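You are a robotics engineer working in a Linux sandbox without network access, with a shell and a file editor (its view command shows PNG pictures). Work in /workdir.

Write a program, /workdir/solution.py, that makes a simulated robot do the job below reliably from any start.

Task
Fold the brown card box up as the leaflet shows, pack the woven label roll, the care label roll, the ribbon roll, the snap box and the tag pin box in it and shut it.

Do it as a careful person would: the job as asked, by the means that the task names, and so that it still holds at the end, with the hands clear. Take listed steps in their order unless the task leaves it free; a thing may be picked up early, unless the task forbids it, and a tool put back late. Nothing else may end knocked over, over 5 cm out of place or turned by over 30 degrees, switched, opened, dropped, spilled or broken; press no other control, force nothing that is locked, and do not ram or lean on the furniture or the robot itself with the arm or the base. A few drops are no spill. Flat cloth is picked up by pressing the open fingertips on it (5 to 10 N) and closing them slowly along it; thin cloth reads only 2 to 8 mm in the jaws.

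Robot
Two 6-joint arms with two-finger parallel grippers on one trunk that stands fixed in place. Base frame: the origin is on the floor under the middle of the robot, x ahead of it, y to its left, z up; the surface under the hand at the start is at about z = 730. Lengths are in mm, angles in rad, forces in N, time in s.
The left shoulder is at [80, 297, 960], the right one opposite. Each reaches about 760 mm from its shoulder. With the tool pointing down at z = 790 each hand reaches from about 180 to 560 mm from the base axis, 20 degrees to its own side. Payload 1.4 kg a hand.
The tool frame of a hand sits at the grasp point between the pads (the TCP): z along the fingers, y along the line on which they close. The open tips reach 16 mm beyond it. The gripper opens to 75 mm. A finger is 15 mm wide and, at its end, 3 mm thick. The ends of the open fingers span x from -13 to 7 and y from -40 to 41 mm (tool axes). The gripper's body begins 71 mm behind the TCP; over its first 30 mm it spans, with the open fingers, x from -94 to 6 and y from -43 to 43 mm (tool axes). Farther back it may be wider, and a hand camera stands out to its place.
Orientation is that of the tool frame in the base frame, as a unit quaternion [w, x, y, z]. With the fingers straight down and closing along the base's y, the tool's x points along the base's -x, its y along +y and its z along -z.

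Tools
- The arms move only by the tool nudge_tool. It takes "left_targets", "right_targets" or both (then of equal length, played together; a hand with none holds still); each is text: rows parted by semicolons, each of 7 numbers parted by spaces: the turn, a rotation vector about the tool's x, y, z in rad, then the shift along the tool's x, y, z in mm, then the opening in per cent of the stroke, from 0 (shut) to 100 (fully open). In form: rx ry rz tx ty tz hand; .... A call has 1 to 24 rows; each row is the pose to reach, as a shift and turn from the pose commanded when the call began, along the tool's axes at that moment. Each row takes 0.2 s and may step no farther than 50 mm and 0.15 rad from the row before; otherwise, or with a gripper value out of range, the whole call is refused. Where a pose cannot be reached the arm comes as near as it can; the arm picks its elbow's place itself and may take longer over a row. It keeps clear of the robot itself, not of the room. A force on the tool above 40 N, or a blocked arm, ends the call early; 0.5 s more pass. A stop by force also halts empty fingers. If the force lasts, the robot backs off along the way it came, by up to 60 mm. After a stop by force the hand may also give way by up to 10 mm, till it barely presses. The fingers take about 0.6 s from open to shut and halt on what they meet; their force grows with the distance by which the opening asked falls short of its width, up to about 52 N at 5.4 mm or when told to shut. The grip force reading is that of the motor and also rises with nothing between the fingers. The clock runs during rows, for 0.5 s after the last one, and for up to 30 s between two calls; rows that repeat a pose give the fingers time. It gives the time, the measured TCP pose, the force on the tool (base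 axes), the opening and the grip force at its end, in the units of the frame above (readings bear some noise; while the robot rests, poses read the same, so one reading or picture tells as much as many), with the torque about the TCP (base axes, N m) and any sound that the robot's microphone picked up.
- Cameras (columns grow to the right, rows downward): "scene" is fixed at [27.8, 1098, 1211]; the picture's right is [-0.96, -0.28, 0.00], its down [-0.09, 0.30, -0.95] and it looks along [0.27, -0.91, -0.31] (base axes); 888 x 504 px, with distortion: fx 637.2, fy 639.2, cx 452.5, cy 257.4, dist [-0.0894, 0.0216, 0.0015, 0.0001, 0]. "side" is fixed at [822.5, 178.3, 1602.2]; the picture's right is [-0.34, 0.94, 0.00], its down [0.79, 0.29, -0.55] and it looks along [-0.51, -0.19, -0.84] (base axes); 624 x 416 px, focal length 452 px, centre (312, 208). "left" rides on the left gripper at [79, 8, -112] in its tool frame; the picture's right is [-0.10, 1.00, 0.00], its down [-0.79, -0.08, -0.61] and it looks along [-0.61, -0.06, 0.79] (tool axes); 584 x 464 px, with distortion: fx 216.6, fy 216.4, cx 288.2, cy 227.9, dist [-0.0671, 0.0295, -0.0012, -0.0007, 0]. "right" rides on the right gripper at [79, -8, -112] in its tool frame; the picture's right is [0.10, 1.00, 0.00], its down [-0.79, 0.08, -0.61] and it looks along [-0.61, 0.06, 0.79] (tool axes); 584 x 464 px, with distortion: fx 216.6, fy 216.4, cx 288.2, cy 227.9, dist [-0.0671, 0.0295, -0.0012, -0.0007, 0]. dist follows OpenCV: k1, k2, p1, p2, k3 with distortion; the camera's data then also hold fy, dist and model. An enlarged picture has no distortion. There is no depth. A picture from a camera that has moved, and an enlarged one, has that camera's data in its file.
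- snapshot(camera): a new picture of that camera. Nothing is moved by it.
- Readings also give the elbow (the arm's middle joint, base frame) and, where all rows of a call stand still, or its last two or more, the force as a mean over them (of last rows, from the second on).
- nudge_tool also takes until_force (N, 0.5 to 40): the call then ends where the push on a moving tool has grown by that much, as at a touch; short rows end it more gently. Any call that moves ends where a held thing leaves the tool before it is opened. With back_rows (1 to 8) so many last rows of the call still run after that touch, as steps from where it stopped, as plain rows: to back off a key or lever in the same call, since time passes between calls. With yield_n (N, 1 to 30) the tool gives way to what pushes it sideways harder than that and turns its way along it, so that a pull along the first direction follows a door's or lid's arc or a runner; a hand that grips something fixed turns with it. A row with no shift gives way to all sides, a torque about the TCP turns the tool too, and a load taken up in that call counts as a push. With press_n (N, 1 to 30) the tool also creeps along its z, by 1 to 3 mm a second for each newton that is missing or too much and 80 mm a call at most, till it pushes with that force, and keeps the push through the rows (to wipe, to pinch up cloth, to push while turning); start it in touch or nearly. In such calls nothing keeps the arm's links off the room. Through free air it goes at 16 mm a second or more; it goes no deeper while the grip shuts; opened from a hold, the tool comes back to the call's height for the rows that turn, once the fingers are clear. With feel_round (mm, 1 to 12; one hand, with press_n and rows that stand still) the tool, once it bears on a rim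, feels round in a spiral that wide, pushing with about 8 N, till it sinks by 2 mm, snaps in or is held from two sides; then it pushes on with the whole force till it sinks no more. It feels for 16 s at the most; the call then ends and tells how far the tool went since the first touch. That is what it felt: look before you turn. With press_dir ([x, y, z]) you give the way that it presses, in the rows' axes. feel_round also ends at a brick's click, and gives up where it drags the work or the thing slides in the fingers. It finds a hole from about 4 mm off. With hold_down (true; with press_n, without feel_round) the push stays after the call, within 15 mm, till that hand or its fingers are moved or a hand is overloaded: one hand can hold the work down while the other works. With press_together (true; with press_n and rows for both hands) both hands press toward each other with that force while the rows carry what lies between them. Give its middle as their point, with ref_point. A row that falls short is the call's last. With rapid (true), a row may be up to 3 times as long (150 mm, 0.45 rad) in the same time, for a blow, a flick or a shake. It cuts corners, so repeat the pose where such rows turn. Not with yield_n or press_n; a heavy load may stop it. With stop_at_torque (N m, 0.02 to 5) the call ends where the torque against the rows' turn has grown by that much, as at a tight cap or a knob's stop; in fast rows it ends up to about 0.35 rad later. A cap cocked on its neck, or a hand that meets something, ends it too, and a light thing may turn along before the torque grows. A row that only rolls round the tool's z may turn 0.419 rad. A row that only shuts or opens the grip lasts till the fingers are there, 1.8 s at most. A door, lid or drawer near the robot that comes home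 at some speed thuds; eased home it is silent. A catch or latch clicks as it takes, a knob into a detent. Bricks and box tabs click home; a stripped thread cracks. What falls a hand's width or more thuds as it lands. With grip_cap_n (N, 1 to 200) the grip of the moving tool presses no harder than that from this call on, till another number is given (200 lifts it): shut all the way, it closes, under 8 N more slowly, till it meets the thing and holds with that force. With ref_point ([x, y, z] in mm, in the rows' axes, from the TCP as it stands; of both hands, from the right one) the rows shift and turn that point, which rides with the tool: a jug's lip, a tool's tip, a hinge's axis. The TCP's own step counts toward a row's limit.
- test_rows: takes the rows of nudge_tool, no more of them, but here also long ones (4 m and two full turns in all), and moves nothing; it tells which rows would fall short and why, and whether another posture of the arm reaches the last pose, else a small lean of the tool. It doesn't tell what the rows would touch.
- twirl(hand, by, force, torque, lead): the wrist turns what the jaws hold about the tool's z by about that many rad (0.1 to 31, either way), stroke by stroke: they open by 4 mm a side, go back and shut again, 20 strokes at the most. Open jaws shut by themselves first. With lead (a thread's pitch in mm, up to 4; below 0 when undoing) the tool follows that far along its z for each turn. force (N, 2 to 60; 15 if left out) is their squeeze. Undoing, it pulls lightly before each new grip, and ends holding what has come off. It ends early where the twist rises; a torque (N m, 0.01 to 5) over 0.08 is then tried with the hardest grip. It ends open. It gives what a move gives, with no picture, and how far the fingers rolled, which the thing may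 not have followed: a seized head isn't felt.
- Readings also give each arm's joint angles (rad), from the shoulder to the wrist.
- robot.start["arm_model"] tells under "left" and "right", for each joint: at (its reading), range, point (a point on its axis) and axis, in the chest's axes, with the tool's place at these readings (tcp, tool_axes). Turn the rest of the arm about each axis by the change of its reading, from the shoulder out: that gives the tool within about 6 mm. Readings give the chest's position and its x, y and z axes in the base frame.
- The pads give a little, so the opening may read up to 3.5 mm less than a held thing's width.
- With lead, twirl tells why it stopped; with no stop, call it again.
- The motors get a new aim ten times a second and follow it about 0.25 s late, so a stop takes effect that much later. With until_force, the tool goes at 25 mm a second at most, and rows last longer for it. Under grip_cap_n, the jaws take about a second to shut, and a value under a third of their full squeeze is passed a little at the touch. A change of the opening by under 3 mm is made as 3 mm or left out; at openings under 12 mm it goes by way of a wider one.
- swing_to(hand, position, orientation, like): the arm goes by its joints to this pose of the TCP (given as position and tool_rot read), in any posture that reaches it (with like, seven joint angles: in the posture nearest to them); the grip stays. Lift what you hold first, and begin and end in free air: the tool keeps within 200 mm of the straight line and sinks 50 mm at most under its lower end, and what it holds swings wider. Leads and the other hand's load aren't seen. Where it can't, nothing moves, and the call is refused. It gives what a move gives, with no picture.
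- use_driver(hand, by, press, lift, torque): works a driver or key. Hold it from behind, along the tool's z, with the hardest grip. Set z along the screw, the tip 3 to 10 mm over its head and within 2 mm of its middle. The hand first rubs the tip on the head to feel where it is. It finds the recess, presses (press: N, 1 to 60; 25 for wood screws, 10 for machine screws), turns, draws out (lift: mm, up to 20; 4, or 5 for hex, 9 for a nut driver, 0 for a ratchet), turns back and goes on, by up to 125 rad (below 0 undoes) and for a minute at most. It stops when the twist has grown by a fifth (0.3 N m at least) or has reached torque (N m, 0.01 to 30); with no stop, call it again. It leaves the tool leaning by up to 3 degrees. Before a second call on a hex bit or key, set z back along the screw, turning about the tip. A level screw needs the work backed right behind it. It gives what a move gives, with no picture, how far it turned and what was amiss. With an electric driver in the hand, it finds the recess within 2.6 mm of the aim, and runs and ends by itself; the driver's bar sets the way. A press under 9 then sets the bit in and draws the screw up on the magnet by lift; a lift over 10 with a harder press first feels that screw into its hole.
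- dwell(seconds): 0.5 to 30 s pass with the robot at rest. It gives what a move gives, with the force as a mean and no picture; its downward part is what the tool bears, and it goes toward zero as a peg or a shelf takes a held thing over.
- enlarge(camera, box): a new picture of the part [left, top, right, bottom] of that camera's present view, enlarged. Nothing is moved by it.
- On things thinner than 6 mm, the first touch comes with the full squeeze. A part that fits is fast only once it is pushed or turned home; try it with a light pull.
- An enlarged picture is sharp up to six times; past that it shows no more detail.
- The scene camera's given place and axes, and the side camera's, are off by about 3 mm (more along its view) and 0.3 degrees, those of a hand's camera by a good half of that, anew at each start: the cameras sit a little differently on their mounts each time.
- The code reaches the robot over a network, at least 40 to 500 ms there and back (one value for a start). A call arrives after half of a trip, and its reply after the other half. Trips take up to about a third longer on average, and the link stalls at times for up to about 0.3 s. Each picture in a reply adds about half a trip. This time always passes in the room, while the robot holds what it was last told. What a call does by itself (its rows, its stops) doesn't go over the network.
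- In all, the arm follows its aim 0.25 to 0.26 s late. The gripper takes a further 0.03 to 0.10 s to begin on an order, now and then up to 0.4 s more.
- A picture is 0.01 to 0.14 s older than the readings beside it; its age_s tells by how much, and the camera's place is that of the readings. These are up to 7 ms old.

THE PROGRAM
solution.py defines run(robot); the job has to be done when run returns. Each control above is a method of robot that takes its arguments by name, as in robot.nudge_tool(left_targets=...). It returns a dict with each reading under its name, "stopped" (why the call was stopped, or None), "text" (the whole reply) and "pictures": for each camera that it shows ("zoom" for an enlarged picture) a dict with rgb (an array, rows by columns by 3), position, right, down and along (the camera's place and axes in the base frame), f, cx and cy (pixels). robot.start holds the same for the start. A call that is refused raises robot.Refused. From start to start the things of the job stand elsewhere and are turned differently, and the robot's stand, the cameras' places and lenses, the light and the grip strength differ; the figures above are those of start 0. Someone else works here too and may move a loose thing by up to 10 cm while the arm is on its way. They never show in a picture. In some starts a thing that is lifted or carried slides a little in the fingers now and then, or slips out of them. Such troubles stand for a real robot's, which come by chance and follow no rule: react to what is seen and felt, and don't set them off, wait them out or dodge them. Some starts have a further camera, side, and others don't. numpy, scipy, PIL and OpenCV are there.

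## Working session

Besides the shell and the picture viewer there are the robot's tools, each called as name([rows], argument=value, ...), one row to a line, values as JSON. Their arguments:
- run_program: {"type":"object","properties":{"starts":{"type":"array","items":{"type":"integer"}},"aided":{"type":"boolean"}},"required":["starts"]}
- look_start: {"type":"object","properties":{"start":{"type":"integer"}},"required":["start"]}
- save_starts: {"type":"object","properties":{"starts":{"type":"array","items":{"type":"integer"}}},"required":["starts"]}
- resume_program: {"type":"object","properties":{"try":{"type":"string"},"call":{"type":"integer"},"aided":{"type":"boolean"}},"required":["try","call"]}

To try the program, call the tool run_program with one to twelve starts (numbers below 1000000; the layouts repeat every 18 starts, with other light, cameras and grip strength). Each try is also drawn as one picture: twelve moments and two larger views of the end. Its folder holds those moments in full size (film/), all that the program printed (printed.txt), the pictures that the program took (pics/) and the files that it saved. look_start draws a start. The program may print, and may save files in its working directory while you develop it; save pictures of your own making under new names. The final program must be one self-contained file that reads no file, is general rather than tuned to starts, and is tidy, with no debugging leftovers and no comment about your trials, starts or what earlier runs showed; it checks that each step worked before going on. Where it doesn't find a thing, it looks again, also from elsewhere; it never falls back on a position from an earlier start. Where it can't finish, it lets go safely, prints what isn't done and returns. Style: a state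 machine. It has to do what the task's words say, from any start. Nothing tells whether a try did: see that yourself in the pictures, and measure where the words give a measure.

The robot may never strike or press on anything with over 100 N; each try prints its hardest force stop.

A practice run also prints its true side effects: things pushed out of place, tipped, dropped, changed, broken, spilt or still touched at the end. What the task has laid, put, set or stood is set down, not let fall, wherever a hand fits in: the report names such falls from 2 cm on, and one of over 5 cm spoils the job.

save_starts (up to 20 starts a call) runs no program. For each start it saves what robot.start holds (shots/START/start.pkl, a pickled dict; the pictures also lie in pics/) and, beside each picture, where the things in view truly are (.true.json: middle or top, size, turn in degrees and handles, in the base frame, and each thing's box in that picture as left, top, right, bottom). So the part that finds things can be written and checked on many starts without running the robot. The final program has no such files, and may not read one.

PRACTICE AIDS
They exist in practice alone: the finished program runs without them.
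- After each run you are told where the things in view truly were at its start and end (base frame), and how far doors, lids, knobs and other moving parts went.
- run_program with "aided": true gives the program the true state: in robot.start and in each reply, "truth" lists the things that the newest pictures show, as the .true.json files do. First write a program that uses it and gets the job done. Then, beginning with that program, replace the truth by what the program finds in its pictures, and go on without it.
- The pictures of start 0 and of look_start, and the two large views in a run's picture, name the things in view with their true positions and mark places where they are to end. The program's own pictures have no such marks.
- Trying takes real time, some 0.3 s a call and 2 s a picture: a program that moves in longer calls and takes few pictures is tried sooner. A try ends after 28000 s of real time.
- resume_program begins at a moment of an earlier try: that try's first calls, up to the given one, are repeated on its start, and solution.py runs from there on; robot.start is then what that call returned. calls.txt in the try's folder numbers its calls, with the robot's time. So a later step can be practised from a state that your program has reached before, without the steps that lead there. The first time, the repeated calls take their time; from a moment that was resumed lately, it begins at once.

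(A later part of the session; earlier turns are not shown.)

```bash
cd /workdir && cat src/5_cell.py
```

```text
"§ Placing the arms"
"# An arm is a set of balls (x, y, z, radius in the tool's frame): two fingers, the gripper with its camera, the wrist and the forearm. GUARDS are the radii that keep one arm's command clear of the other's."
FINGER_BALLS=np.array([(0,0,11,5),(-3,1,0,9),(-8,2,-14,12),(-8,4,-32,14),(-30,4,-28,13),(-8,8,-48,17),(-40,8,-48,18),(-72,8,-52,17)],float)
PALM_BALLS=np.array([*((x,y,-70,20) for x in(-78,-55,-32,-8) for y in(-24,0,24)),*((-44,0,z,30) for z in(-100,-120,-140,-166,-185)),(88,0,-122,18),*((x,0,-122,8) for x in(0,18,36,54,70))],float)
RADII=np.r_[FINGER_BALLS[:,3],FINGER_BALLS[:,3],PALM_BALLS[:,3],[30]*3,[32]*3,25,[32]*9]
GUARDS=RADII+np.r_[[-10]*16,[-5]*3,[-14]*10,-8,2,2,5,-8,[-3]*5,0,0,6,0,3,1,7,[0]*9]
BULK=~np.isin(np.arange(len(RADII)),np.r_[0:5,8:13])
PARKED={hand:solve_arm(hand,tool([290,-MIRROR[hand]*330,960],-UP,[-1,0,0])) for hand in HANDS}
PRESS=22
"# With its elbow straighter than this, an arm goes on flexing for two seconds after its motors have stopped."
STRETCHED=0.8
"# A route through free air gains nothing from more clearance than this."
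AMPLE_GAP=12
"# The angles of the back wall, the lid and the flap at which a lid may come to rest."
LID_RESTS=((42,2,65),(62,22,70),(88,55,75),(88,92,87))
Route=namedtuple('Route','path balls gap')
Option=namedtuple('Option','value slack hand choice balls commanded')
def arm_balls(hand,q,width):
    T,points,axes=arm_chain(hand,q);elbow,cuff,wrist=points[2:5];inward=MIRROR[hand]*axes[4]
    finger=FINGER_BALLS[:,:3]+[0,width/2,0]
    return np.vstack([apply(T,np.r_[finger,finger*[1,-1,1],PALM_BALLS[:,:3]]),wrist-np.outer([30,45,65],inward),cuff+np.outer([0,-20,20],axes[3]),(cuff+wrist)/2-40*inward,elbow+np.outer(np.linspace(0,0.9,9),cuff-elbow)])
def trunk_gap(balls): return(np.maximum(balls[...,0]-170,balls[...,2]-875)-RADII).min()
def arm_gap(one,other,radii=RADII):
    n=len(radii);distances=cdist(np.reshape(one,(-1,3)),np.reshape(other,(-1,3)))
    return(distances.reshape(-1,n,len(other),n).min((0,2))-radii[:,None]-radii).min()
def finger_gap(step,points):
    """How far the two wedge-shaped fingers stay from some points."""
    x,y,z=apply(inverse(step.pose),points).T;depth=16-z;y=np.abs(y)-step.width/2
    faces=[-depth,depth-71,x-7,(-x-6-0.85*depth)/1.31,-y,y-np.interp(depth,[0,26,66],[3,6,22])]
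    return np.max(faces,0).min(initial=99)
def crowding(steps,points):
    """The cost of fingers that pass close to some points."""
    return 1.5*max(0,14-min(finger_gap(step,points) for step in steps))
def joint_path(hand,stations,width):
    rows=[]
    for a,b in zip(stations,stations[1:]):
        distance,angle=apart(forward(hand,a),forward(hand,b))
        n=int(max(np.abs(b-a).max()/0.13,distance/42,angle/0.13))+1
        rows+=[Row(q,np.zeros(6),width) for q in np.linspace(a,b,n+1)[1:]]
    return rows
def pressing(pose,force=PRESS): return Step(pose,0,-force*UP)
class Cell(Rig):
    """The arms with what is known of the work place: the table's bounds, the box and the items."""
    def __init__(self,robot):
        super().__init__(robot)
        self.near_edge=250.0;self.far_bound=800.0;self.right_bound=-560.0;self.left_bound=450.0
        self.items={};self.packed={};self.hold=None;self.variety=0;self.random=np.random.default_rng(0)
    def places(self):
        """Where the items on the table and those in the box are, in the base frame."""
        return{**self.items,**{name:self.belief.box()@local for name,local in self.packed.items()}}
    def is_over_floor(self,place):
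        x,y,_=apply(inverse(self.belief.box()),place[:3,3]);return abs(x)<96 and abs(y)<66
    def forget(self,name): self.items.pop(name,None);self.packed.pop(name,None)
    def note(self,name,place):
        self.forget(name)
        if self.is_over_floor(place): self.packed[name]=inverse(self.belief.box())@place;return
        self.items[name]=place;x,y,_=place[:3,3]
        self.far_bound=max(self.far_bound,x+30);self.right_bound=min(self.right_bound,y-55);self.left_bound=max(self.left_bound,y+45)
    def obstacles(self,changes=(),skip=()):
        """Points on the standing card and on the items' tops."""
        points=[self.belief.standing(changes,[name for name in skip if name in PANELS])]
        for name,place in self.places().items():
            if name not in skip:
                rim=item_outline(name);n=1 if ITEMS[name].is_round else 6
                rim=np.linspace(rim,np.roll(rim,-1,0),n,endpoint=False).reshape(-1,3)
                points.append(apply(raised(place,ITEMS[name].height),np.r_[rim,0.6*rim[::2]]))
        return np.vstack(points)
    def room_gap(self,balls):
        """Behind the items the leaflet leans back, and to their left lie other things, the low ones first."""
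        x,y,z=np.moveaxis(balls,-1,0);height=z-TABLE
        behind=self.far_bound+0.3*np.clip(height-40,0,150)-x
        left=np.maximum(self.left_bound-y,height-np.interp(y-self.left_bound,[60,150],[36,66]))
        return min((np.min([behind,left,y-self.right_bound],0)-RADII).min(),trunk_gap(balls)-5)
    def rate(self,hand,steps,obstacles=()):
        """The least slack, in about mm, over some steps, and the arm's balls as they are and as commanded."""
        slack=25;balls=[];commanded=[]
        for step in steps:
            q=self.belief.motor_angles(hand,step.pose);margin=joint_margin(q)
            if margin<0.03: return -99,None,None
            arm=arm_balls(hand,q,step.width);balls.append(arm);commanded.append(arm)
            slack=min(slack,(margin-0.05)*100,(q[2]-0.56)*64,self.room_gap(arm),(arm[:,2]-RADII-TABLE)[BULK].min()-3)
            if step.force is not None:
                give=load_torques(hand,q,step.wrench())/STIFFNESS;commanded[-1]=arm_balls(hand,q+give,step.width)
                lead=np.linalg.norm(commanded[-1][0]-arm[0])
                slack=min(slack,joint_margin(q+give)*100,trunk_gap(commanded[-1]),(MOST_LEAD+20-lead)/2)
            if len(obstacles): slack=min(slack,1.5*(cdist(arm[BULK],obstacles).min(1)-RADII[BULK]).min())
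        return slack,np.array(balls),np.array(commanded)
    def options(self,choices,steps_of,cost_of,obstacles,hands=HANDS,alone=0):
        """Each hand's feasible choices, best first. The other hand is away during the first alone steps."""
        options=[]
        for choice in choices:
            steps=steps_of(choice)
            for hand in hands:
                slack,balls,commanded=self.rate(hand,steps,obstacles)
                if slack>-12:
                    value=slack+min(slack-4,0)-cost_of(choice)-self.variety*self.random.random()
                    options.append(Option(value,slack,hand,choice,balls[alone:],commanded[alone:]))
        return sorted(options,key=lambda option:-option.value)
    def holders(self,spots,obstacles,counter=np.zeros(3),z=HALF_CARD,sides=(-0.25,0,0.25,0.5),cost_of=lambda spot:0):
        """Options for pressing the box down with shut fingers at one of some spots, as (pose, cost)."""
        def steps_of(choice):
            press=pressing(choice[0]);return[press,press.adding(counter),press.up(65)]
        tips=[(apply(self.belief.box(),[*spot,z]),cost_of(spot)) for spot in spots];options=[]
        for hand in HANDS:
            choices=[(leaning(hand,tip,out,MIRROR[hand]*side,roll),cost+8*out+8*abs(side)+abs(roll)) for(tip,cost),out,side,roll in product(tips,(0,0.25,0.5),sides,(-1.3,-0.65,0,0.65,1.3)) if tip[0]>self.near_edge+10]
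            gaps=[finger_gap(pressing(pose),obstacles[obstacles[:,2]>TABLE+z+10]) for pose,_ in choices]
            choices=[(pose,cost+1.5*max(0,14-gap)) for(pose,cost),gap in zip(choices,gaps) if gap>4]
            options+=self.options(choices,steps_of,lambda choice:choice[1],obstacles,[hand])
        return sorted(options,key=lambda option:-option.value)
    @staticmethod
    def best(options):
        if not options: raise Trouble('no hand can get there')
        return options[0]
    @staticmethod
    def team(workers,helpers):
        """The best worker and helper that keep clear of each other."""
        best=(-np.inf,)
        for worker in workers[:24]:
            for helper in helpers:
                value=worker.value+0.5*helper.value
                if value<=best[0]: break
                if helper.hand==worker.hand: continue
                gap=min(arm_gap(worker.balls,helper.balls)+4,arm_gap(worker.commanded,helper.commanded,GUARDS))
                value-=0.5*max(0,32-gap)+3*max(0,22-gap)
                if gap>10 and value>best[0]: best=(value,worker,helper,gap)
        if len(best)==1: raise Trouble('the hands cannot get there together')
        return best[1:]
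    def route(self,hand,path,obstacles):
        """A path with the arm's balls at each row, and the least clearance that they keep on the way."""
        arm=np.array([arm_balls(hand,row.q,row.width) for row in[self.wanted[hand],*path]])
        way=np.linspace(arm[1:-1],arm[2:],3,endpoint=False).reshape(-1,*arm.shape[1:])
        if len(path)<3: return Route(path,arm,np.inf)
        gaps=self.room_gap(way)+7,(way[...,2]-RADII).min()-TABLE-15,(obstacles.query(way)[0]-RADII).min()-9
        return Route(path,arm,min(gaps))
    def routes(self,hand,goal,obstacles):
        start=self.wanted[hand].q;end=PARKED[hand] if goal is None else self.belief.motor_angles(hand,goal.pose)
        if joint_margin(end)<0: raise Trouble(f'the {hand} hand cannot reach {goal.pose[:3,3].round()}')
        ways=[[]]
        for height in(840,900,970):
            lifted=[solve_arm(hand,raised(T,max(0,height-T[2,3]))) for T in(forward(hand,start),forward(hand,end))]
            ways.append([q for q in lifted if joint_margin(q)>0 and q[2]>0.65])
        ways+=[[PARKED[hand]],ways[-1][:1]+[PARKED[hand]]+ways[-1][1:]]
        for shoulder in np.outer((0.12,0.25,0.4),np.eye(6)[1]): ways+=[[end-shoulder],[start-shoulder,end-shoulder]]
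        width=self.wanted[hand].width if goal is None else goal.width
        return[self.route(hand,joint_path(hand,[start,*way,end],width),obstacles) for way in ways]
    def travel(self,goals):
        """Take hands through free air to their goal steps; None stands for the parking place."""
        self.realign();obstacles=KDTree(self.obstacles());best=(-np.inf,None)
        routes=[self.routes(hand,goals[hand],obstacles) if hand in goals else[self.route(hand,[],obstacles)] for hand in HANDS]
        for pair in sorted(product(*routes),key=lambda pair:max(len(route.path) for route in pair)):
            if min(AMPLE_GAP,*(route.gap for route in pair))<=best[0]: continue
            left,right=(len(route.path) for route in pair);rows=np.arange(1,left+right+1)
            for waits in((0,0),(right*2//3,0),(0,left*2//3)):
                arms=[route.balls[np.clip(rows-wait,0,len(route.path))] for route,wait in zip(pair,waits)]
                gap=min(AMPLE_GAP,*(route.gap for route in pair),*(arm_gap([a],[b])-15 for a,b in zip(*arms)))
                plan={hand:[self.wanted[hand]]*wait+route.path for hand,route,wait in zip(HANDS,pair,waits) if route.path}
                if gap>best[0]: best=(gap,plan)
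        self.play(best[1],hold=10*any(row.q[2]<STRETCHED for path in best[1].values() for row in path))
    def creep(self,hand,step,**options):
        """Go to a step in free air and make up for the arm's lag. Returns the shift that this took."""
        self.move(hand,[step],hold=1,**options)
        shift=frame(p=np.clip(0.8*(step.pose[:3,3]-self.pose(hand)[:3,3]),-8,8))
        self.move(hand,[step._replace(pose=shift@step.pose)],hold=1,**options)
        return shift
    def touch_down(self,hand,step):
        """Set a fingertip gently on the table. Returns how much higher than expected it came to rest."""
        self.move(hand,[step,step.adding(-2.5*UP),step.adding(-5*UP)],20,hold=1)
        return np.clip(self.reached(hand,step)[2]-step.point[2]+0.5,-6,6)
    def let_go(self,hand,height=65):
        """Take a pressing hand's load off, and lift it."""
        pose=self.aim(hand);self.move(hand,[Step(pose,None,-2*UP),Step(raised(pose,8)),Step(raised(pose,height))])
    def braced(self,hand,steps,hold_down,share=0.7,speed=80,hold=0,**options):
        """Move one hand while the other one holds the box down and meets a share of its level push."""
        path=self.line(hand,steps,speed);q=self.belief.motor_angles(OTHER[hand],hold_down.pose)
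        brace=[Row(q,hold_down.adding(-share*row.wrench[:3]*[1,1,0]).wrench(),0) for row in path]
        self.play({hand:path,OTHER[hand]:brace},hold,**options)
    def follow(self,hand,stages,tolerance,most,tries=3,speed=40):
        """Go through stages of steps, correcting the push by the hand's lag. Returns the correction."""
        extra=np.zeros(3)
        def corrected(step):
            force=step.force+extra;level=force[:2]*min(1,most/max(np.hypot(*force[:2]),1e-6))
            return step._replace(force=np.r_[level,np.clip(force[2],-24,10)])
        for stage in stages:
            goal=stage[-1];is_last=stage is stages[-1]
            for attempt in range(tries if is_last else 2):
                self.move(hand,[corrected(step) for step in(stage[-1:] if attempt else stage)],speed)
                lag=goal.point-self.reached(hand,goal);give=compliance(hand,self.joints(hand),goal.point)
                extra=corrected(goal).force-goal.force+0.8*np.linalg.solve(give,np.clip(lag,-18,18))
                if np.linalg.norm(lag)<(tolerance if is_last else 9): break
        return extra
    def withdraw(self):
        """Take all loads off, let go of any card, and draw both hands back and up from where they are."""
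        for hand in HANDS:
            self.wanted[hand]=self.wanted[hand]._replace(q=np.clip(self.joints(hand),JOINT_LOW+0.01,JOINT_HIGH-0.01))
        with suppress(Trouble): self.move_both({hand:[Step(self.aim(hand))] for hand in HANDS},hold=1)
        for hand in sorted(HANDS,key=lambda hand:-self.pose(hand)[2,3]):
            here=Step(self.aim(hand));keeps=self.hold and self.hold.hand==hand
            if here.pose[2,3]>TABLE+(80 if keeps else 200): continue
            if not keeps and self.opening(hand)>self.wanted[hand].width+1.5: here=here._replace(width=min(OPEN,self.opening(hand)+16))
            for way in([here.back(30),here.back(30).up(60)],[here.up(70)],[here.back(60)])[int(bool(keeps)):]:
                with suppress(Trouble): self.move(hand,[here]*3+way,60);break
        self.realign()
    def settle_on(self,pictures,turn=0.6,least=0.55,ignored=()):
        """Fit the box in fresh pictures, searching the table if it has moved. Returns the matching share."""
        belief=self.belief;belief.loosen('box',[3,3,0.02]);belief.expect('lift',0,belief.part('lift',belief.prior))
        for name in('back','lid'): belief.loosen(name,1.5*(belief.angle('back')>10))
        before=belief.copy();fits=[(belief.fit(pictures,least=0,ignored=ignored),belief.copy())]
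        if fits[0][0]<0.7:
            belief.restore(before)
            for guess in(belief.locate(pictures,turn)[0],belief.part('box')):
                belief.restore(before);belief.expect('box',guess,[12,12,0.07])
                fits.append((belief.fit(pictures,(26,18,12,8,5,4,3),0,ignored=ignored),belief.copy()))
                if fits[-1][0]>=0.7: break
        share,fitted=max(fits,key=lambda fit:fit[0]);belief.restore(fitted if share>=0.8 else before)
        if least<=share<0.8:
            "# A poor match tells roughly how the box lies, but nothing about the robot."
            for block in('box','creases'): belief.mean[belief.index[block]]=belief.part(block,fitted[0])
        return share
    def look(self,*hands):
        """Check the box's pose with hovering hands' cameras just before they go down."""
        before=self.belief.box();self.play({hand:[self.wanted[hand]] for hand in hands})
        pictures=[self.snapshot(hand) for hand in hands]
        if all(self.settle_on(pictures,ignored=ignored)<0.55 for ignored in((),CARRIED['back'])): raise Trouble('the box does not look as expected')
        distance,angle=apart(before,self.belief.box())
        if distance>14 or angle>0.08: raise Moved('the box has moved')
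    def approach(self,hand,first,hold_down=None,height=60):
        """Hover over a first step and over the spot to hold down, and look. Returns that spot, corrected."""
        before=self.belief.box();helper=None if hold_down is None else hold_down.up(65)
        self.travel({hand:first.up(height),OTHER[hand]:helper});self.look(hand)
        return hold_down and hold_down._replace(pose=self.belief.box()@inverse(before)@hold_down.pose)
    def descend(self,hand,steps,hold_down,counter=np.zeros(3)):
        """The worker goes to its steps while the helper comes down and presses."""
        down=[hold_down.up(3),hold_down.slack(),hold_down.adding(counter)]
        self.move_both({hand:steps,OTHER[hand]:down},75,hold=1)
    def viewpoint(self,hand,tip,lean):
        """A pose to look from, with the fingers leaning ahead (a tangent) by lean or as much as they must."""
        for ahead in np.arange(lean,1.3,0.1):
            pose=tool(tip,[ahead,0,-1],[-1,0,0]);q=self.belief.motor_angles(hand,pose)
            if joint_margin(q)>0.06 and q[2]>0.7: break
        return Step(pose,0)
    def watch(self,middle,height=300):
        """Pictures by both hands from above a point."""
        height=max(height,self.obstacles()[:,2].max(initial=0)-TABLE+165);goals={}
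        for hand in HANDS:
            x,y=np.clip(middle[0],330,450),np.clip(middle[1],-150,150)-MIRROR[hand]*125
            goals[hand]=self.viewpoint(hand,[x+38,y,TABLE+height-134],-0.1)
        return self.pictures_from(goals)
    def pictures_from(self,goals):
        self.travel(goals);hands=[hand for hand in goals if goals[hand]];self.play({hand:[self.wanted[hand]] for hand in hands})
        return[self.snapshot(hand) for hand in hands]
    def calibrate(self):
        """View the flat blank in several postures, which tells how the joints' readings are off."""
        belief=self.belief;x,y,_=belief.part('box');fitted=Counter()
        def learn(pictures):
            belief.loosen('box',[1,1,0.005]);fitted.update(picture.camera for picture in pictures if belief.align(picture))
        learn(self.watch([x,y]))
        for hand in HANDS:
            m=MIRROR[hand];middle=np.array([np.clip(x,340,420),-m*np.clip(-m*y,0,220),TABLE])
            for shift,out,side,roll in(((0,-60*m,120),0,0,0.7*m),((60,-20*m,85),0.4,0.3*m,0),((0,10*m,80),0.2,-0.3*m,-0.8*m)):
                step=Step(leaning(hand,middle+shift,out,side,-roll),0)
                if self.rate(hand,[step])[0]>0: learn(self.pictures_from({hand:step,OTHER[hand]:None}))
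        return all(fitted[hand]>=2 for hand in HANDS)
    def observe(self,*creases):
        """Look at the box from above and measure some creases."""
        belief=self.belief;spot=np.mean([belief.crease(name)[:3,3] for name in creases]+[belief.box()[:3,3]],0)
        if creases:
            frames=panel_frames(belief.angles())
            nearest=min(apply(belief.box()@frames[name],outline_of(name))[:,0].min() for name in creases)
            spot[0]=min(nearest+45,belief.part('box')[0]+25)
        for height,nearer,least in((300,0,0.8),(350,30,0.55)):
            pictures=self.watch(spot-[nearer,0,0],height)
            if self.measure(pictures,creases,least): return pictures
        raise Trouble('the box was not recognised')
    def measure(self,pictures,creases,least):
        """Find the box's pose from its known panels and scan the creases, then refine all of it."""
        belief=self.belief;creases=[name for name in CREASES if name in creases];before=belief.copy();best=(-1,before)
        guesses=[((),[i for name in creases for i in CARRIED[name]],1.5),((),(),4)]
        guesses+=[(rest,(),4) for rest in LID_RESTS if 'back' in creases]
        for rest,ignored,spread in guesses*bool(creases):
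            if rest: belief.restore(before)
            for name,angle in zip(COVER,rest): belief.expect(name,angle,6)
            self.settle_on(pictures,least=0.35,ignored=ignored);belief.scan(pictures,creases)
            found=belief.mean;belief.restore(before)
            for block in('box',*creases): belief.expect(block,belief.part(block,found),[5,5,0.03] if block=='box' else spread)
            share=belief.fit(pictures,(13,8,5,4,3),0.85)
            if share>=0.85: return True
            if share>best[0]: best=(share,belief.copy())
        belief.restore(best[1])
        if self.settle_on(pictures)>=least: return True
        belief.restore(before)
        return False
```

```bash
cd /workdir && sed -n 150,175p src/6_folding.py; . dev/T.sh; M runs/158_start137 170 | head -90
```

```text
        crease=raised(crease,cell.touch_down(hand,at(grip,outside,low)))
        shove=[at(grip,outside-9,low,(-part*moment/depth,-2.5)) for part in(0.5,1,1.6,1.6)]
        cell.braced(hand,shove[:2],hold_down,speed=30);run_up=shove[2:]+[heave(grip,angle) for angle in np.arange(first,36,2.5)]
    target=min(final,122 if name in SIDES else 145);angle=swing(cell,hand,hold_down,crease,run_up,lambda angle:arc(grip,angle),angle_at,max(first,35),target)
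    away=[at(grip,0,depth+8 if angle>110 else reach),at(grip,30,depth+5),at(grip,30,85)]
    if flatten and angle>target-15:
        presses=[flat(grip,133,8,40)]*(name in SIDES)+[flat(grip,143,12,27),flat(grip,150,23,21),flat(grip,165,24,13)]
        cell.braced(hand,presses,hold_down,speed=12,hold=5);angle=168
        away=[at(grip,-reach,6),at(grip,-0.6*reach,reach)]+away
    cell.braced(hand,away,hold_down);cell.let_go(OTHER[hand])
    belief.expect(name,max(first,sprung_back(angle)),6)
def sprung_back(angle): return 0.6*(angle-10)
def swing(cell,hand,hold_down,crease,run_up,arc,angle_at,angle,final):
    """Swing a panel along an arc, pushing the harder the more it lags. Returns the angle that it reached."""
    extra=np.zeros(2);goal=angle
    def directions(angle):
        c,s=cos_sin(max(angle,75));return crease[:3,:3]@np.array([[-s,c],[0,0],[c,s]])
    for _ in range(int((final-angle)/20)+7):
        previous,goal=goal,min(final,max(angle+20,goal-5))
        way=np.linspace(max(min(previous,goal),angle),goal,4)[1:]
        cell.braced(hand,run_up+[arc(a).adding(directions(a)@extra) for a in way],hold_down,speed=60);run_up=[]
        step=arc(goal);point=cell.reached(hand,step);angle=angle_at(point)
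        if angle>final-7: break
        axes=directions((angle+goal)/2);give=axes.T@compliance(hand,cell.joints(hand),point)@axes
        change=np.linalg.solve(give,axes.T@(step.point-point))*[1,0.5*(angle>35)]
        extra=np.clip(extra+change,[-6,-2.5],[6,2.5])
 [0] s1.00 l1.00 r0.99 l1.01 r0.95 l1.00 l0.99 l1.01 r1.00 r1.00 r0.99 edge None edge 224 edge 210 edge 226
> search ITEM@33 clr 1.86 [1 14] 0 ITEM@33 rr 1.91 [-1 12] 0 ITEM@33 sb 1.49 [-1 16] 3.5 ITEM@33 tpb 1.55 [0 15] 3.5 ITEM@33 wlr 2.11 [2 9] 0 ITEM@33 clr 2.65 [-1 9] 0 IT
[37]> slide_box R s25 ((0,-140),right,0,0,9) L s25 ((0,200),left,0,0,9) gap101 386,-21,-12 
> slide_box R s25 ((0,-140),right,0,0,9) L s25 ((0,200),left,0,0,9) gap170 LOOK@52 0.986 (0.986) [-0.4 6.3 1.7] 394,-25,-7 
> prise left side R s25 (0,0,1,0) 75 75 64 64 63 75 63 63 62 = True
[75]> bend left side 170 L s25 (-25,0,-1,0.2) R s21 gap31 LOOK@78 1 (0.463,1) 
sides: the box has moved
> withdraw 387,-23,-7 ls=1 lfe=1/0 lbe=3/0
[85]> prise left side R s24 (0,0,1,0) 75 74 64 63 62 75 62 62 61 = True
[100]> bend left side 170 L s23 (-25,0,-1,0.12) R s22 gap33 LOOK@103 0.992 (0.291,0.992) [-4 -0.4 1 ]
sides: the box has moved
> withdraw 380,-23,-8 ls=3 lfe=2/0 lbe=3/0
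[110]> slide_box R s25 ((55,-140),right,0,0.25,9) L s25 ((0,200),left,0,0,9) gap219 393,-25,-5 
> prise left side R s25 (0,0,1,0) LOOK@124 1.01 (1.01) 75 75 60 57 56 75 57 56 55 = True
[136]> bend left side 170 L s25 (-25,0.15,-1,0.2) R s22 gap36 LOOK@139 0.986 (0.377,0.986) 
sides: the box has moved
> withdraw 385,-25,-5 ls=3 lfe=3/0 lbe=5/0
[145]> slide_box R s25 ((0,-140),right,0,0.25,9) L s25 ((0,200),left,0,0,9) gap210 396,-24,-4 
> prise left side R s25 (-25,0,1,0) 75 75 65 61 60 74 61 60 58 = True
[172]> bend left side 170 L s25 (-25,0,-1,0.2) R s22 gap43 LOOK@175 1.01 (0.531,1.01) 
sides: the box has moved
> withdraw 388,-23,-4 ls=3 lfe=3/0 lbe=6/0
[182]> prise left side R s24 (-25,0,1,0) 75 75 59 58 56 75 63 56 54 = True
[197]> bend left side 170 L s25 (-25,0.15,-1,0.12) R s21 gap39 LOOK@200 0.986 (0.307,0.986) 
sides: the box has moved
> withdraw 379,-23,-5 ls=6 lfe=4/0 lbe=6/0
[207]> slide_box R s25 ((0,-140),right,0,0,9) L s25 ((0,200),left,0,0.25,9) gap205 LOOK@211 0.973 (0.973) [0.7 6.2 1.6] 400,-27,-4 lbe=5
> prise left side R s25 (-48,0,1,0) 75 75 61 56 55 74 60 55 53 = True
[233]> bend left side 170 L s25 (-25,0.15,-1,0.2) R s20 gap38 LOOK@236 0.993 (0.572,0.993) 
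sides: the box has moved
> withdraw 393,-26,-4 ls=4 lfe=4/0 lbe=7/0
[243]> prise left side R s24 (25,0,1,0) 75 74 69 62 60 75 61 61 59 = True
[258]> bend left side 170 L s25 (-25,0.15,-1,0.2) R s22 gap33 388,-24,-5 ls=87/87 lfe=-39/-39 lbe=-39/-39
[275]> slide_box R s25 ((0,-140),right,0,0,9) L s25 ((0,200),left,0,0,9) gap146 LOOK@279 1 (1) [1.1 6.9 1.8] 371,-41,-5 
> prise right side R s24 (-48,0,-1,0) 75 75 64 63 62 75 61 61 60 = True
[303]> bend right side 170 R s24 (-25,0.15,-1,0.12) L s23 gap32 373,-45,-7 rs=83/83 rfe=-9/-11 rbe=-10/-11
[320]> fold_ear right back ear 161 L s25 (R,0.4,21.5) R s25 gap51 374,-45,-6 rs=74/74 rfe=-11/-11 rbe=83/83
[336]> fold_ear right back ear 161 L s25 (R,0.4,14.6) R s25 gap34 LOOK@339 1.01 (1.01) [5 7.4 2 ] 374,-44,-7 rs=71/71 rfe=-11/-11 rbe=87/87
[352]> fold_ear left back ear 161 L s16 (R,0,26.8) R s25 gap36 375,-46,-6 ls=83 lfe=-39 lbe=94/93
[368]> fold_ear right front ear 158 R s22 (R,0,15.5) L s25 gap74 375,-44,-6 [2.3 5.9 2 ] rs=66/66 rfe=85/86 rbe=87/87
[384]> slide_box R s25 ((0,-140),right,0,0,9) L s25 ((0,200),left,0,0,9) gap175 LOOK@388 0.997 (0.997) [1.8 6.3 1.9] 388,-44,-4 
> fold_ear left front ear 158 R s17 (R,0,23.8) L s25 gap118 LOOK@399 1.01 (1.01) 387,-43,-3 ls=81 lfe=88/89 lbe=93/93
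[412]> set_panel right side 95 R s25 (0,-0.25,1,0) LOOK@415 0.98 (0.98) 393,-41,-3 rs=84/84
[422]> set_panel left side 95 L s25 (0,0,1,0) 393,-38,-3 ls=88
[432]> slide_box R s25 ((0,-140),right,0,0,9) L s25 ((0,200),left,0,0,9) gap138 LOOK@436 0.997 (0.997) [1.4 7.4 1.4] 375,-14,-3 
> lift_front False R s25 (0,0,-1,0) L s24 gap46
> lift_front True R s25 (0,0,-1,0) L s12 gap29 LOOK@455 0.993 (0.993) 376,-13,-3 front=45/46 top=3/1 inner=2/1
[469]> roll_front R s25 (0,0,-1,0) L s9 gap24 LOOK@472 0.979 (0.979) STOP@481 r3r the held @487 heard: click, click 377,-11,-3 [0.8 5.5 1 ] rs=91/90 front=87/89 top=125/8
> seat_front R s25 (0,0,1) 377,-13,-3 front=88/89 top=88/90 inner=91/89
[507]hold ribbon roll spot (left,31,5.76) s14
> pick_up (ribbon roll,left,31,5.76) ITEM@510 rr 2.11 [1 16] 0 ITEM@512 rr 2.04 [-1 15] 0
> set_down way n8 zmax34 s25 to [588 187 730]
> tow_box R s25 (0,0,1,0) 399,-108,-15 
> prise left wing L s25 (0,0,-1,0) 75 75 56 54 52 75 52 52 50 = True
[551]> bend left wing 170 L s24 (-26,0.15,1,0.2) R s17 gap44 LOOK@555 1.01 (1.01) 394,-108,-15 lw=97/97
[570]> tow_box R s25 (0,0,1,0) 382,-94,2 
> prise right wing L s25 (13,0,1,0) LOOK@586 1.08 (1.08) 75 75 59 59 58 74 56 56 55 = True
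[598]> bend right wing 170 L s12 (26,-0.3,-1,0.2) R s18 gap25 LOOK@602 1.01 (1.01) SHORT@611 12
cover: a pose was out of reach
> withdraw 385,-89,5 rw=97/97
[621]> prise flap L s25 (0,0,1,0) LOOK@624 0.94 (0.94) 75 75 60 60 56 75 55 54 41 = True
[636]> bend flap 125 L s25 (-40,0,1,0.2) R s-1 gap24 LOOK@639 1 (1) 381,-89,3 flap=56/57
[654]> tow_box R s25 (0,0,1,0) 378,-28,-4 
> lift_back L s25 (left wing,-15,-1) R s20 gap27 379,-30,-3 back=19 lid=-0/-1 lw=91/89
[679]> lid False L s25 (0,0,1,0) R s25 (0,0,1,0) gap104 378,-30,-3 back=41 lid=0/0
[692]hold woven label roll slot (right,24,0.262) s14
> pick_up (woven label roll,right,24,0.262) ITEM@695 wlr 2.15 [7 12] 0 MISS@697 wlr ITEM@697 wlr 2.18 [4 23] 0
pack: the woven label roll has moved
> withdraw 379,-28,-3 
[703]hold woven label roll slot (right,24,0) s14
> pick_up (woven label roll,right,24,0) ITEM@706 wlr 2.19 [9 14] 0 ITEM@708 wlr 2.15 [8 13] 0
> set_down None way n19 zmax62 s19 to [380 -2 733] LOOK@716 0.895 (0.895) [1.5 7.1 1.5] wlr [0 26] 380,-27,-3 
[725]hold care label roll slot (right,31,0.262) s14
> pick_up (care label roll,right,31,0.262) ITEM@728 clr 2.71 [5 11] 0 ITEM@730 clr 2.35 [4 11] 0
> set_down None way n11 zmax61 s18 to [437 -7 733] LOOK@738 0.785 (0.785) [0.7 7.1 1.6] clr [56 24] 380,-28,-3 clr [54 27]
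[747]hold ribbon roll slot (left,16,5.5) s4
> pick_up (ribbon roll,left,16,5.5) ITEM@750 rr 2 [-3 15] 0 ITEM@752 rr 2.05 [-3 15] 0
> set_down None way n19 zmax90 s9 to [326 -1 733] rr [-56 24] 381,-27,-4 rr [-60 25]
[770]hold snap box slot (left,31,4.71) s14
> pick_up (snap box,left,31,4.71) ITEM@773 sb 1.45 [-8 18] 0.5 ITEM@775 sb 1.41 [-10 19] -1
> set_down None way n24 zmax62 s4 to [341 -52 733] sb [-38 -27] 380,-27,-4 back=36/37 ITEM@793 clr 4.25 [0 9] 0
[793]hold tag pin box slot (left,42,3.14) s-10
hold tag pin box spot (left,42,3.14) s14
> pick_up (tag pin box,left,42,3.14) ITEM@796 tpb 1.43 [-3 20] 0.5 ITEM@798 tpb 1.37 [-6 21] -2.5
> set_down way n7 zmax33 s25 to [588 235 730]
[809]hold tag pin box slot (left,24,4.71) s14
> pick_up (tag pin box,left,24,4.71) ITEM@812 tpb 1.47 [-6 15] 1.5 ITEM@814 tpb 1.44 [-5 14] 0
> set_down None way n19 zmax62 s22 to [416 -57 733] tpb [38 -27] 382,-27,-4 ITEM@832 tpb 1.39 [3 10] 1.5 tpb [30 -24] [832] 384,-28,-4 back=36 lid=0/-1 rw=95/97 lw=90/89 
> lid True L s25 (0,0,1,0) R s25 (0,0,1,0) gap54 LOOK@849 0.976 (0.976) [857] 385,-30,-5 back=86/87 lid=95/96 flap=92/84 384,-31,-5 rs=89 ls=92 flap=92/84
DONE 868 1593.4
```

```bash
cd /workdir && cat src/7_packing.py
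```

```text
"§ Moving the items"
SURE=0.8
PLAY=11
AMPLE=14
CLEAR=38
DRAW=40
CARRY_HEIGHTS=(35,62,90,130,180)
GRASP_LEANS=(-15,0,8,16,24,31,37,42,47)
class Hold(namedtuple('Hold','name hand lean turn')):
    """How a hand holds an item: the fingers lean by so many degrees, in a plane turned from the item's x."""
    def span(self): return ITEMS[self.name].size[int(abs(np.cos(self.turn))>0.7)]
    def bearing(self,point):
        x,y,_=from_shoulder(self.hand,point);return np.arctan2(y,x)
    def roll(self,place): return wrap(yaw_of(place)+self.turn-self.bearing(place[:3,3]))
    def step(self,point,yaw,width):
        """The jaws round the item when the middle of its underside is at point."""
        c,s=cos_sin(self.lean);ahead=rot_z(yaw)[:,0];along=s*ahead-c*UP
        tip=point+4*s*ahead+(7+3*abs(s))*UP
        return Step(tool(tip,along,-ahead),width)
    def at(self,place,width): return self.step(place[:3,3],yaw_of(place)+self.turn,width)
def hold_slack(cell,hold,place,obstacles):
    """The slack with which a hand can pick an item up at a place, or set it down there."""
    if abs(hold.roll(place))>1.9: return -99
    step=hold.at(place,hold.span()+PLAY);slack=cell.rate(hold.hand,[step.up(height) for height in(0,30,60,85)],obstacles)[0]
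    return min(slack,2*finger_gap(step,obstacles)-4,AMPLE)
def hold_value(cell,hold,place,slack):
    awkward=abs(hold.lean)/8+abs(hold.roll(place))
    return slack+2*min(slack-3,0)-awkward-cell.variety*cell.random.random()
def spot_items(cell,picture,names,middle,half):
    """Look for items round a point, on the table and in the box. Returns the sure finds as (score, place)."""
    camera=cell.belief.camera(picture);finds={}
    for name in names:
        score,place=find_item(name,picture,camera,middle,half,TABLE)
        if score>=SURE and cell.is_over_floor(place):
            score,place=find_item(name,picture,camera,place[:3,3],(15,15),TABLE+2*HALF_CARD)
        if score>=SURE: finds[name]=(score,place)
    return finds
def search(cell,names):
    """Look over the table from one place after another until the items are found. Returns those missing."""
    best={};names=list(names)
    for name in names: cell.forget(name)
    for x,sideways,lean in((490,125,0.45),(480,340,0.45),(400,125,0),(380,340,0),(520,220,0.7)):
        height=max(TABLE+165,cell.obstacles()[:,2].max(initial=0)+50)
        x,sideways=[x,sideways]+cell.variety*cell.random.uniform(-3,3,2)
        goals={hand:cell.viewpoint(hand,[x,-MIRROR[hand]*sideways,height],lean) for hand in HANDS}
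        for picture in cell.pictures_from(goals):
            eye=cell.belief.camera(picture)[:3,3]
            for name,(score,place) in spot_items(cell,picture,names,eye+[110+160*lean,0,0],(230,260)).items():
                value=min(score,1.3)-np.linalg.norm(place[:3,3]-eye)/500
                if value>best.get(name,(-np.inf,))[0]: best[name]=(value,place)
        if len(best)==len(names) and(sideways>300 or min(value for value,_ in best.values())>0.5): break
    for name,(_,place) in best.items(): cell.note(name,place)
    return[name for name in names if name not in best]
def slot_places(cell,hold):
    """The free slots with the ways to lie in them, as (place, cost). The awkward near slot goes first."""
    item=ITEMS[hold.name];taken=[local[:2,3] for name,local in cell.packed.items() if name!=hold.name]
    room=cdist(item.slots,taken+[(0,999)]).min(1);box=cell.belief.box()
    slots=[slot for slot,gap in zip(item.slots,room) if gap>=min(47,room.max())]
    turns=np.radians(np.arange(0,360,15 if item.is_round else 180))
    return[(box@frame(rot_z(turn),[*slot,HALF_CARD]),slot[0]*box[0,0]/12) for slot,turn in product(slots,turns)]
def spare_places(cell,name,origin,zone,later):
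    """Free places on the table outside a zone, as (place, cost); best if handy among later obstacles."""
    x,y=np.meshgrid(np.arange(cell.far_bound-42,max(300,cell.near_edge+60),-12),np.arange(cell.right_bound+65,cell.left_bound-50,12))
    spots=np.c_[x.ravel(),y.ravel()];others=[place[:2,3] for place in cell.items.values()]
    room=np.minimum(cdist(spots,zone).min(1)-CLEAR-4,cdist(spots,others+[(0,0)]).min(1)-70)
    reach=np.hypot(spots[:,0]-60,np.abs(spots[:,1])-300)
    costs=np.maximum(0,20-room)/4+np.maximum(0,reach-540)/8+np.linalg.norm(spots-origin,axis=1)/80;chosen=[]
    for i in np.argsort(costs):
        if room[i]>0 and reach[i]<660 and all(np.linalg.norm(spots[i]-spots[j])>45 for j in chosen): chosen.append(i)
    is_round=ITEMS[name].is_round;places=[]
    holds=[Hold(name,hand,lean,np.radians(turn)) for hand,lean,turn in product(HANDS,(0,16,24),range(0,360,30) if is_round else(90,270))]
    for i in chosen[:22]:
        for yaw in range(0,360,30):
            place=frame(rot_z(np.radians(yaw)),[*spots[i],TABLE])
            if yaw==0 or not is_round: ease=max(hold_slack(cell,hold,place,later) for hold in holds)
            places.append((place,costs[i]+np.clip(8-ease,0,14)))
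    return places
def best_place(cell,hold,spare):
    """The best place for a held item, in a slot or else among some spare places, as (slack, value, place)."""
    obstacles=cell.obstacles(skip=[hold.name]);best=(-99,-np.inf,None)
    for place,cost in sorted(slot_places(cell,hold) if spare is None else spare,key=lambda entry:entry[1]):
        if AMPLE-cost<best[1]: break
        slack=hold_slack(cell,hold,place,obstacles);value=hold_value(cell,hold,place,slack)-cost
        if slack>-15 and value>best[1]: best=(slack,value,place)
    return best
def plan_hold(cell,name,spare=None):
    """The best hold for taking an item to a slot, or to a spare place. Returns it with its slack."""
    place=cell.places()[name];obstacles=cell.obstacles(skip=[name]);best=(-np.inf,None,-99);picks={}
    for hand,lean,turn in product(HANDS,GRASP_LEANS,np.arange(0,360,15 if ITEMS[name].is_round else 90)):
        hold=Hold(name,hand,lean,np.radians(turn));slack=hold_slack(cell,hold,place,obstacles)
        value=hold_value(cell,hold,place,slack);kind=(hand,lean,hold.span())
        if slack>-15 and value>picks.get(kind,(-np.inf,))[0]: picks[kind]=(value,hold,slack)
    for value,hold,slack in picks.values():
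        slack_there,value_there,_=best_place(cell,hold,spare)
        if value+value_there>best[0]: best=(value+value_there,hold,min(slack,slack_there))
    return best[1:]
def is_held(cell,hold): return -7<cell.opening(hold.hand)-hold.span()<4
def sight_item(cell,name,hand,step_at):
    """Hover above the step at an item, and find the item from close by. Returns its place."""
    planned=place=cell.places()[name];cell.travel({hand:step_at(place).up(85),OTHER[hand]:None})
    for height in(85,50):
        cell.move(hand,[step_at(place).up(height)],hold=1);picture=cell.snapshot(hand)
        finds=spot_items(cell,picture,[name],place[:3,3],(30,30)) or spot_items(cell,picture,[name],place[:3,3],(130,130))
        if not finds and height==50: break
        if not finds: cell.forget(name);raise Moved(f'the {name} is not where it was')
        place=finds[name][1];turned=wrap(2*(yaw_of(place)-yaw_of(planned)))/2*(not ITEMS[name].is_round)
        place=frame(rot_z(yaw_of(planned)+turned),place[:3,3]);cell.note(name,place)
        if apart(place,planned)[0]>16 or abs(turned)>0.2: raise Moved(f'the {name} has moved')
    return place
def draw_nearer(cell,name):
    """Set a fingertip on an item that lies too far off to be gripped, and draw it towards the arm."""
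    place=cell.items[name];obstacles=cell.obstacles(skip=[name]);options=[]
    def at(choice,place,drawn=0):
        hand,out,roll,way=choice;tip=place[:3,3]+ITEMS[name].height*UP-8*way
        return Step(frame(p=drawn*way)@leaning(hand,tip,out,0,roll),0,-4*UP+2*way*(drawn>0))
    def key_steps(choice): return[at(choice,place),at(choice,place).up(85),at(choice,place,DRAW)]
    def cost_of(choice):
        hand,out,_,way=choice;track=place[:3,3]+np.outer(np.linspace(0,DRAW,5),way)
        room=cdist(track[:,:2],obstacles[:,:2]).min()-ITEMS[name].size[0]/2
        return 4*out+25*(way@unit(from_shoulder(hand,place[:3,3]))+1)+2*max(0,15-room)
    for hand in HANDS:
        ways=[rot_z(swerve)@unit(-from_shoulder(hand,place[:3,3])) for swerve in(-0.8,-0.4,0,0.4,0.8)]
        choices=product([hand],(0.6,0.9,1.2,1.5,1.9),(-1.6,-1.1,1.1,1.6),ways)
        options+=cell.options(choices,key_steps,cost_of,obstacles,[hand])
    choice=cell.best(sorted(options,key=lambda option:-option.value)).choice;hand=choice[0]
    place=sight_item(cell,name,hand,lambda place:at(choice,place))
    shifted=cell.creep(hand,at(choice,place).up(12))@place;press=at(choice,shifted)
    cell.move(hand,[press.slack(),press._replace(force=press.force/2),press],30,hold=3);before=cell.pose(hand)
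    cell.move(hand,[at(choice,shifted,drawn) for drawn in(5,DRAW)],50,hold=3)
    cell.note(name,frame(p=(cell.pose(hand)[:3,3]-before[:3,3])*[1,1,0])@place);cell.let_go(hand)
def pick_up(cell,hold):
    """Look at an item from close by, take it, and check that it is in the jaws."""
    name,hand=hold.name,hold.hand;place=cell.places()[name];obstacles=cell.obstacles(skip=[name])
    width=next((w for w in(OPEN,hold.span()+20) if finger_gap(hold.at(place,w),obstacles)>6),hold.span()+PLAY)
    place=sight_item(cell,name,hand,lambda place:hold.at(place,width))
    step=hold.at(place,width);step=step._replace(pose=cell.creep(hand,step.up(26))@step.pose)
    cell.move(hand,[step],50,hold=1)
    if cell.pose(hand)[2,3]>hold.at(place,width).pose[2,3]+8: raise Trouble(f'the fingers did not get round the {name}')
    cell.move(hand,[step._replace(width=0)],hold=6,grip_cap_n=14)
    if not is_held(cell,hold): raise Trouble(f'the {name} was missed')
    cell.hold=hold;cell.forget(name)
    return place
def carry_way(cell,hold,start,end):
    """Steps from one place to above another, each as low as a wide berth round all things allows."""
    obstacles=cell.obstacles();tall=obstacles[obstacles[:,2]>TABLE+55];detours=[[]];m=MIRROR[hold.hand]
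    if len(tall):
        passes=sorted((tall[:,1].min()-25,tall[:,1].max()+35),key=lambda y:abs(y-start[1,3]))
        detours+=[[(tall[:,0].max()+berth,y) for y in ys] for ys in(passes,passes[1:]) for berth in(66,90)]
    def at(point,roll,lean,height):
        return hold._replace(lean=lean).step(np.r_[point,TABLE+height],hold.bearing(point)+roll,hold.span())
    def value_of(step):
        slack,balls,_=cell.rate(hold.hand,[step])
        if balls is None: return slack
        berth=(cdist(balls[0,BULK],obstacles).min(1)-RADII[BULK]).min()
        return min(0,slack-6,berth-24,finger_gap(step,obstacles)-15)-(step.pose[2,3]-TABLE)/20
    def lowest(point,roll,lean):
        least=obstacles[np.linalg.norm(obstacles[:,:2]-point,axis=1)<ITEMS[hold.name].size[0]/2+26,2].max(initial=0)-TABLE+12+abs(lean-hold.lean)/4
        heights=[height for height in CARRY_HEIGHTS if height>=least] or[least]
        return max(heights,key=lambda height:value_of(at(point,roll,lean,height)))
    best=(-np.inf,None)
    for(more_roll,lean),detour in product(((0,hold.lean),(0,28),(0.45*m,28),(0.9*m,28)),detours):
        corners=np.array([start[:2,3],*detour,end[:2,3]])
        legs=[np.linspace(a,b,int(np.linalg.norm(b-a)/22)+2)[1:] for a,b in zip(corners,corners[1:])]
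        points=np.vstack([corners[:1],*legs]);midway=np.minimum(1,2.2*np.sin(np.linspace(0,np.pi,len(points))))
        rolls=np.linspace(hold.roll(start),hold.roll(end),len(points))+midway*more_roll
        stations=list(zip(points,rolls,hold.lean+midway*(lean-hold.lean)))
        index=np.arange(len(stations))
        heights=([lowest(*station) for station in stations]-25*np.abs(index[:,None]-index)).max(1)
        steps=[at(*station,height) for station,height in zip(stations,heights)]
        values=[value_of(step) for step in steps];value=min(values)+sum(values)/16
        if value>best[0]: best=(value,steps)
        if min(values)>-4.8: break
    return[step._replace(width=0) for step in best[1]]
def set_down(cell,start,spare):
    """Carry the held item to a slot, or to a spare place, and let go once it stands."""
    hold=cell.hold;hand=hold.hand;place=best_place(cell,hold,spare)[2]
    if place is None: raise Trouble(f'there is no place for the {hold.name}')
    way=carry_way(cell,hold,start,place)
    cell.move(hand,way[:1],60,carrying=True);cell.move(hand,way[1:],130,0.7,carrying=True)
    if spare is None:
        before=cell.belief.box();cell.look(hand);place=cell.belief.box()@inverse(before)@place
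    if not is_held(cell,hold): raise Trouble(f'the {hold.name} has slipped out')
    step=hold.at(place,0);above=62 if spare is None else 25
    step=step._replace(pose=cell.creep(hand,step.up(above),carrying=True)@step.pose)
    cell.move(hand,[step.up(10)],60,carrying=True)
    cell.move(hand,[step.adding(-1.5*UP)],30,hold=1,carrying=True)
    if cell.pose(hand)[2,3]>hold.at(place,0).pose[2,3]+13: raise Trouble(f'the {hold.name} met something on its way down')
    opened=step._replace(width=hold.span()+PLAY);cell.hold=None;cell.note(hold.name,place)
    cell.move(hand,[step]+[opened]*4+[opened.up(25),opened.up(80)],60)
def fits(name,local):
    """Whether an item at this place in the box's frame leaves room for the lid's wings and flap."""
    x,y,_=apply(local,item_outline(name)).T
    return np.abs(x).max()<89 and y.min()>-54 and y.max()<65
```

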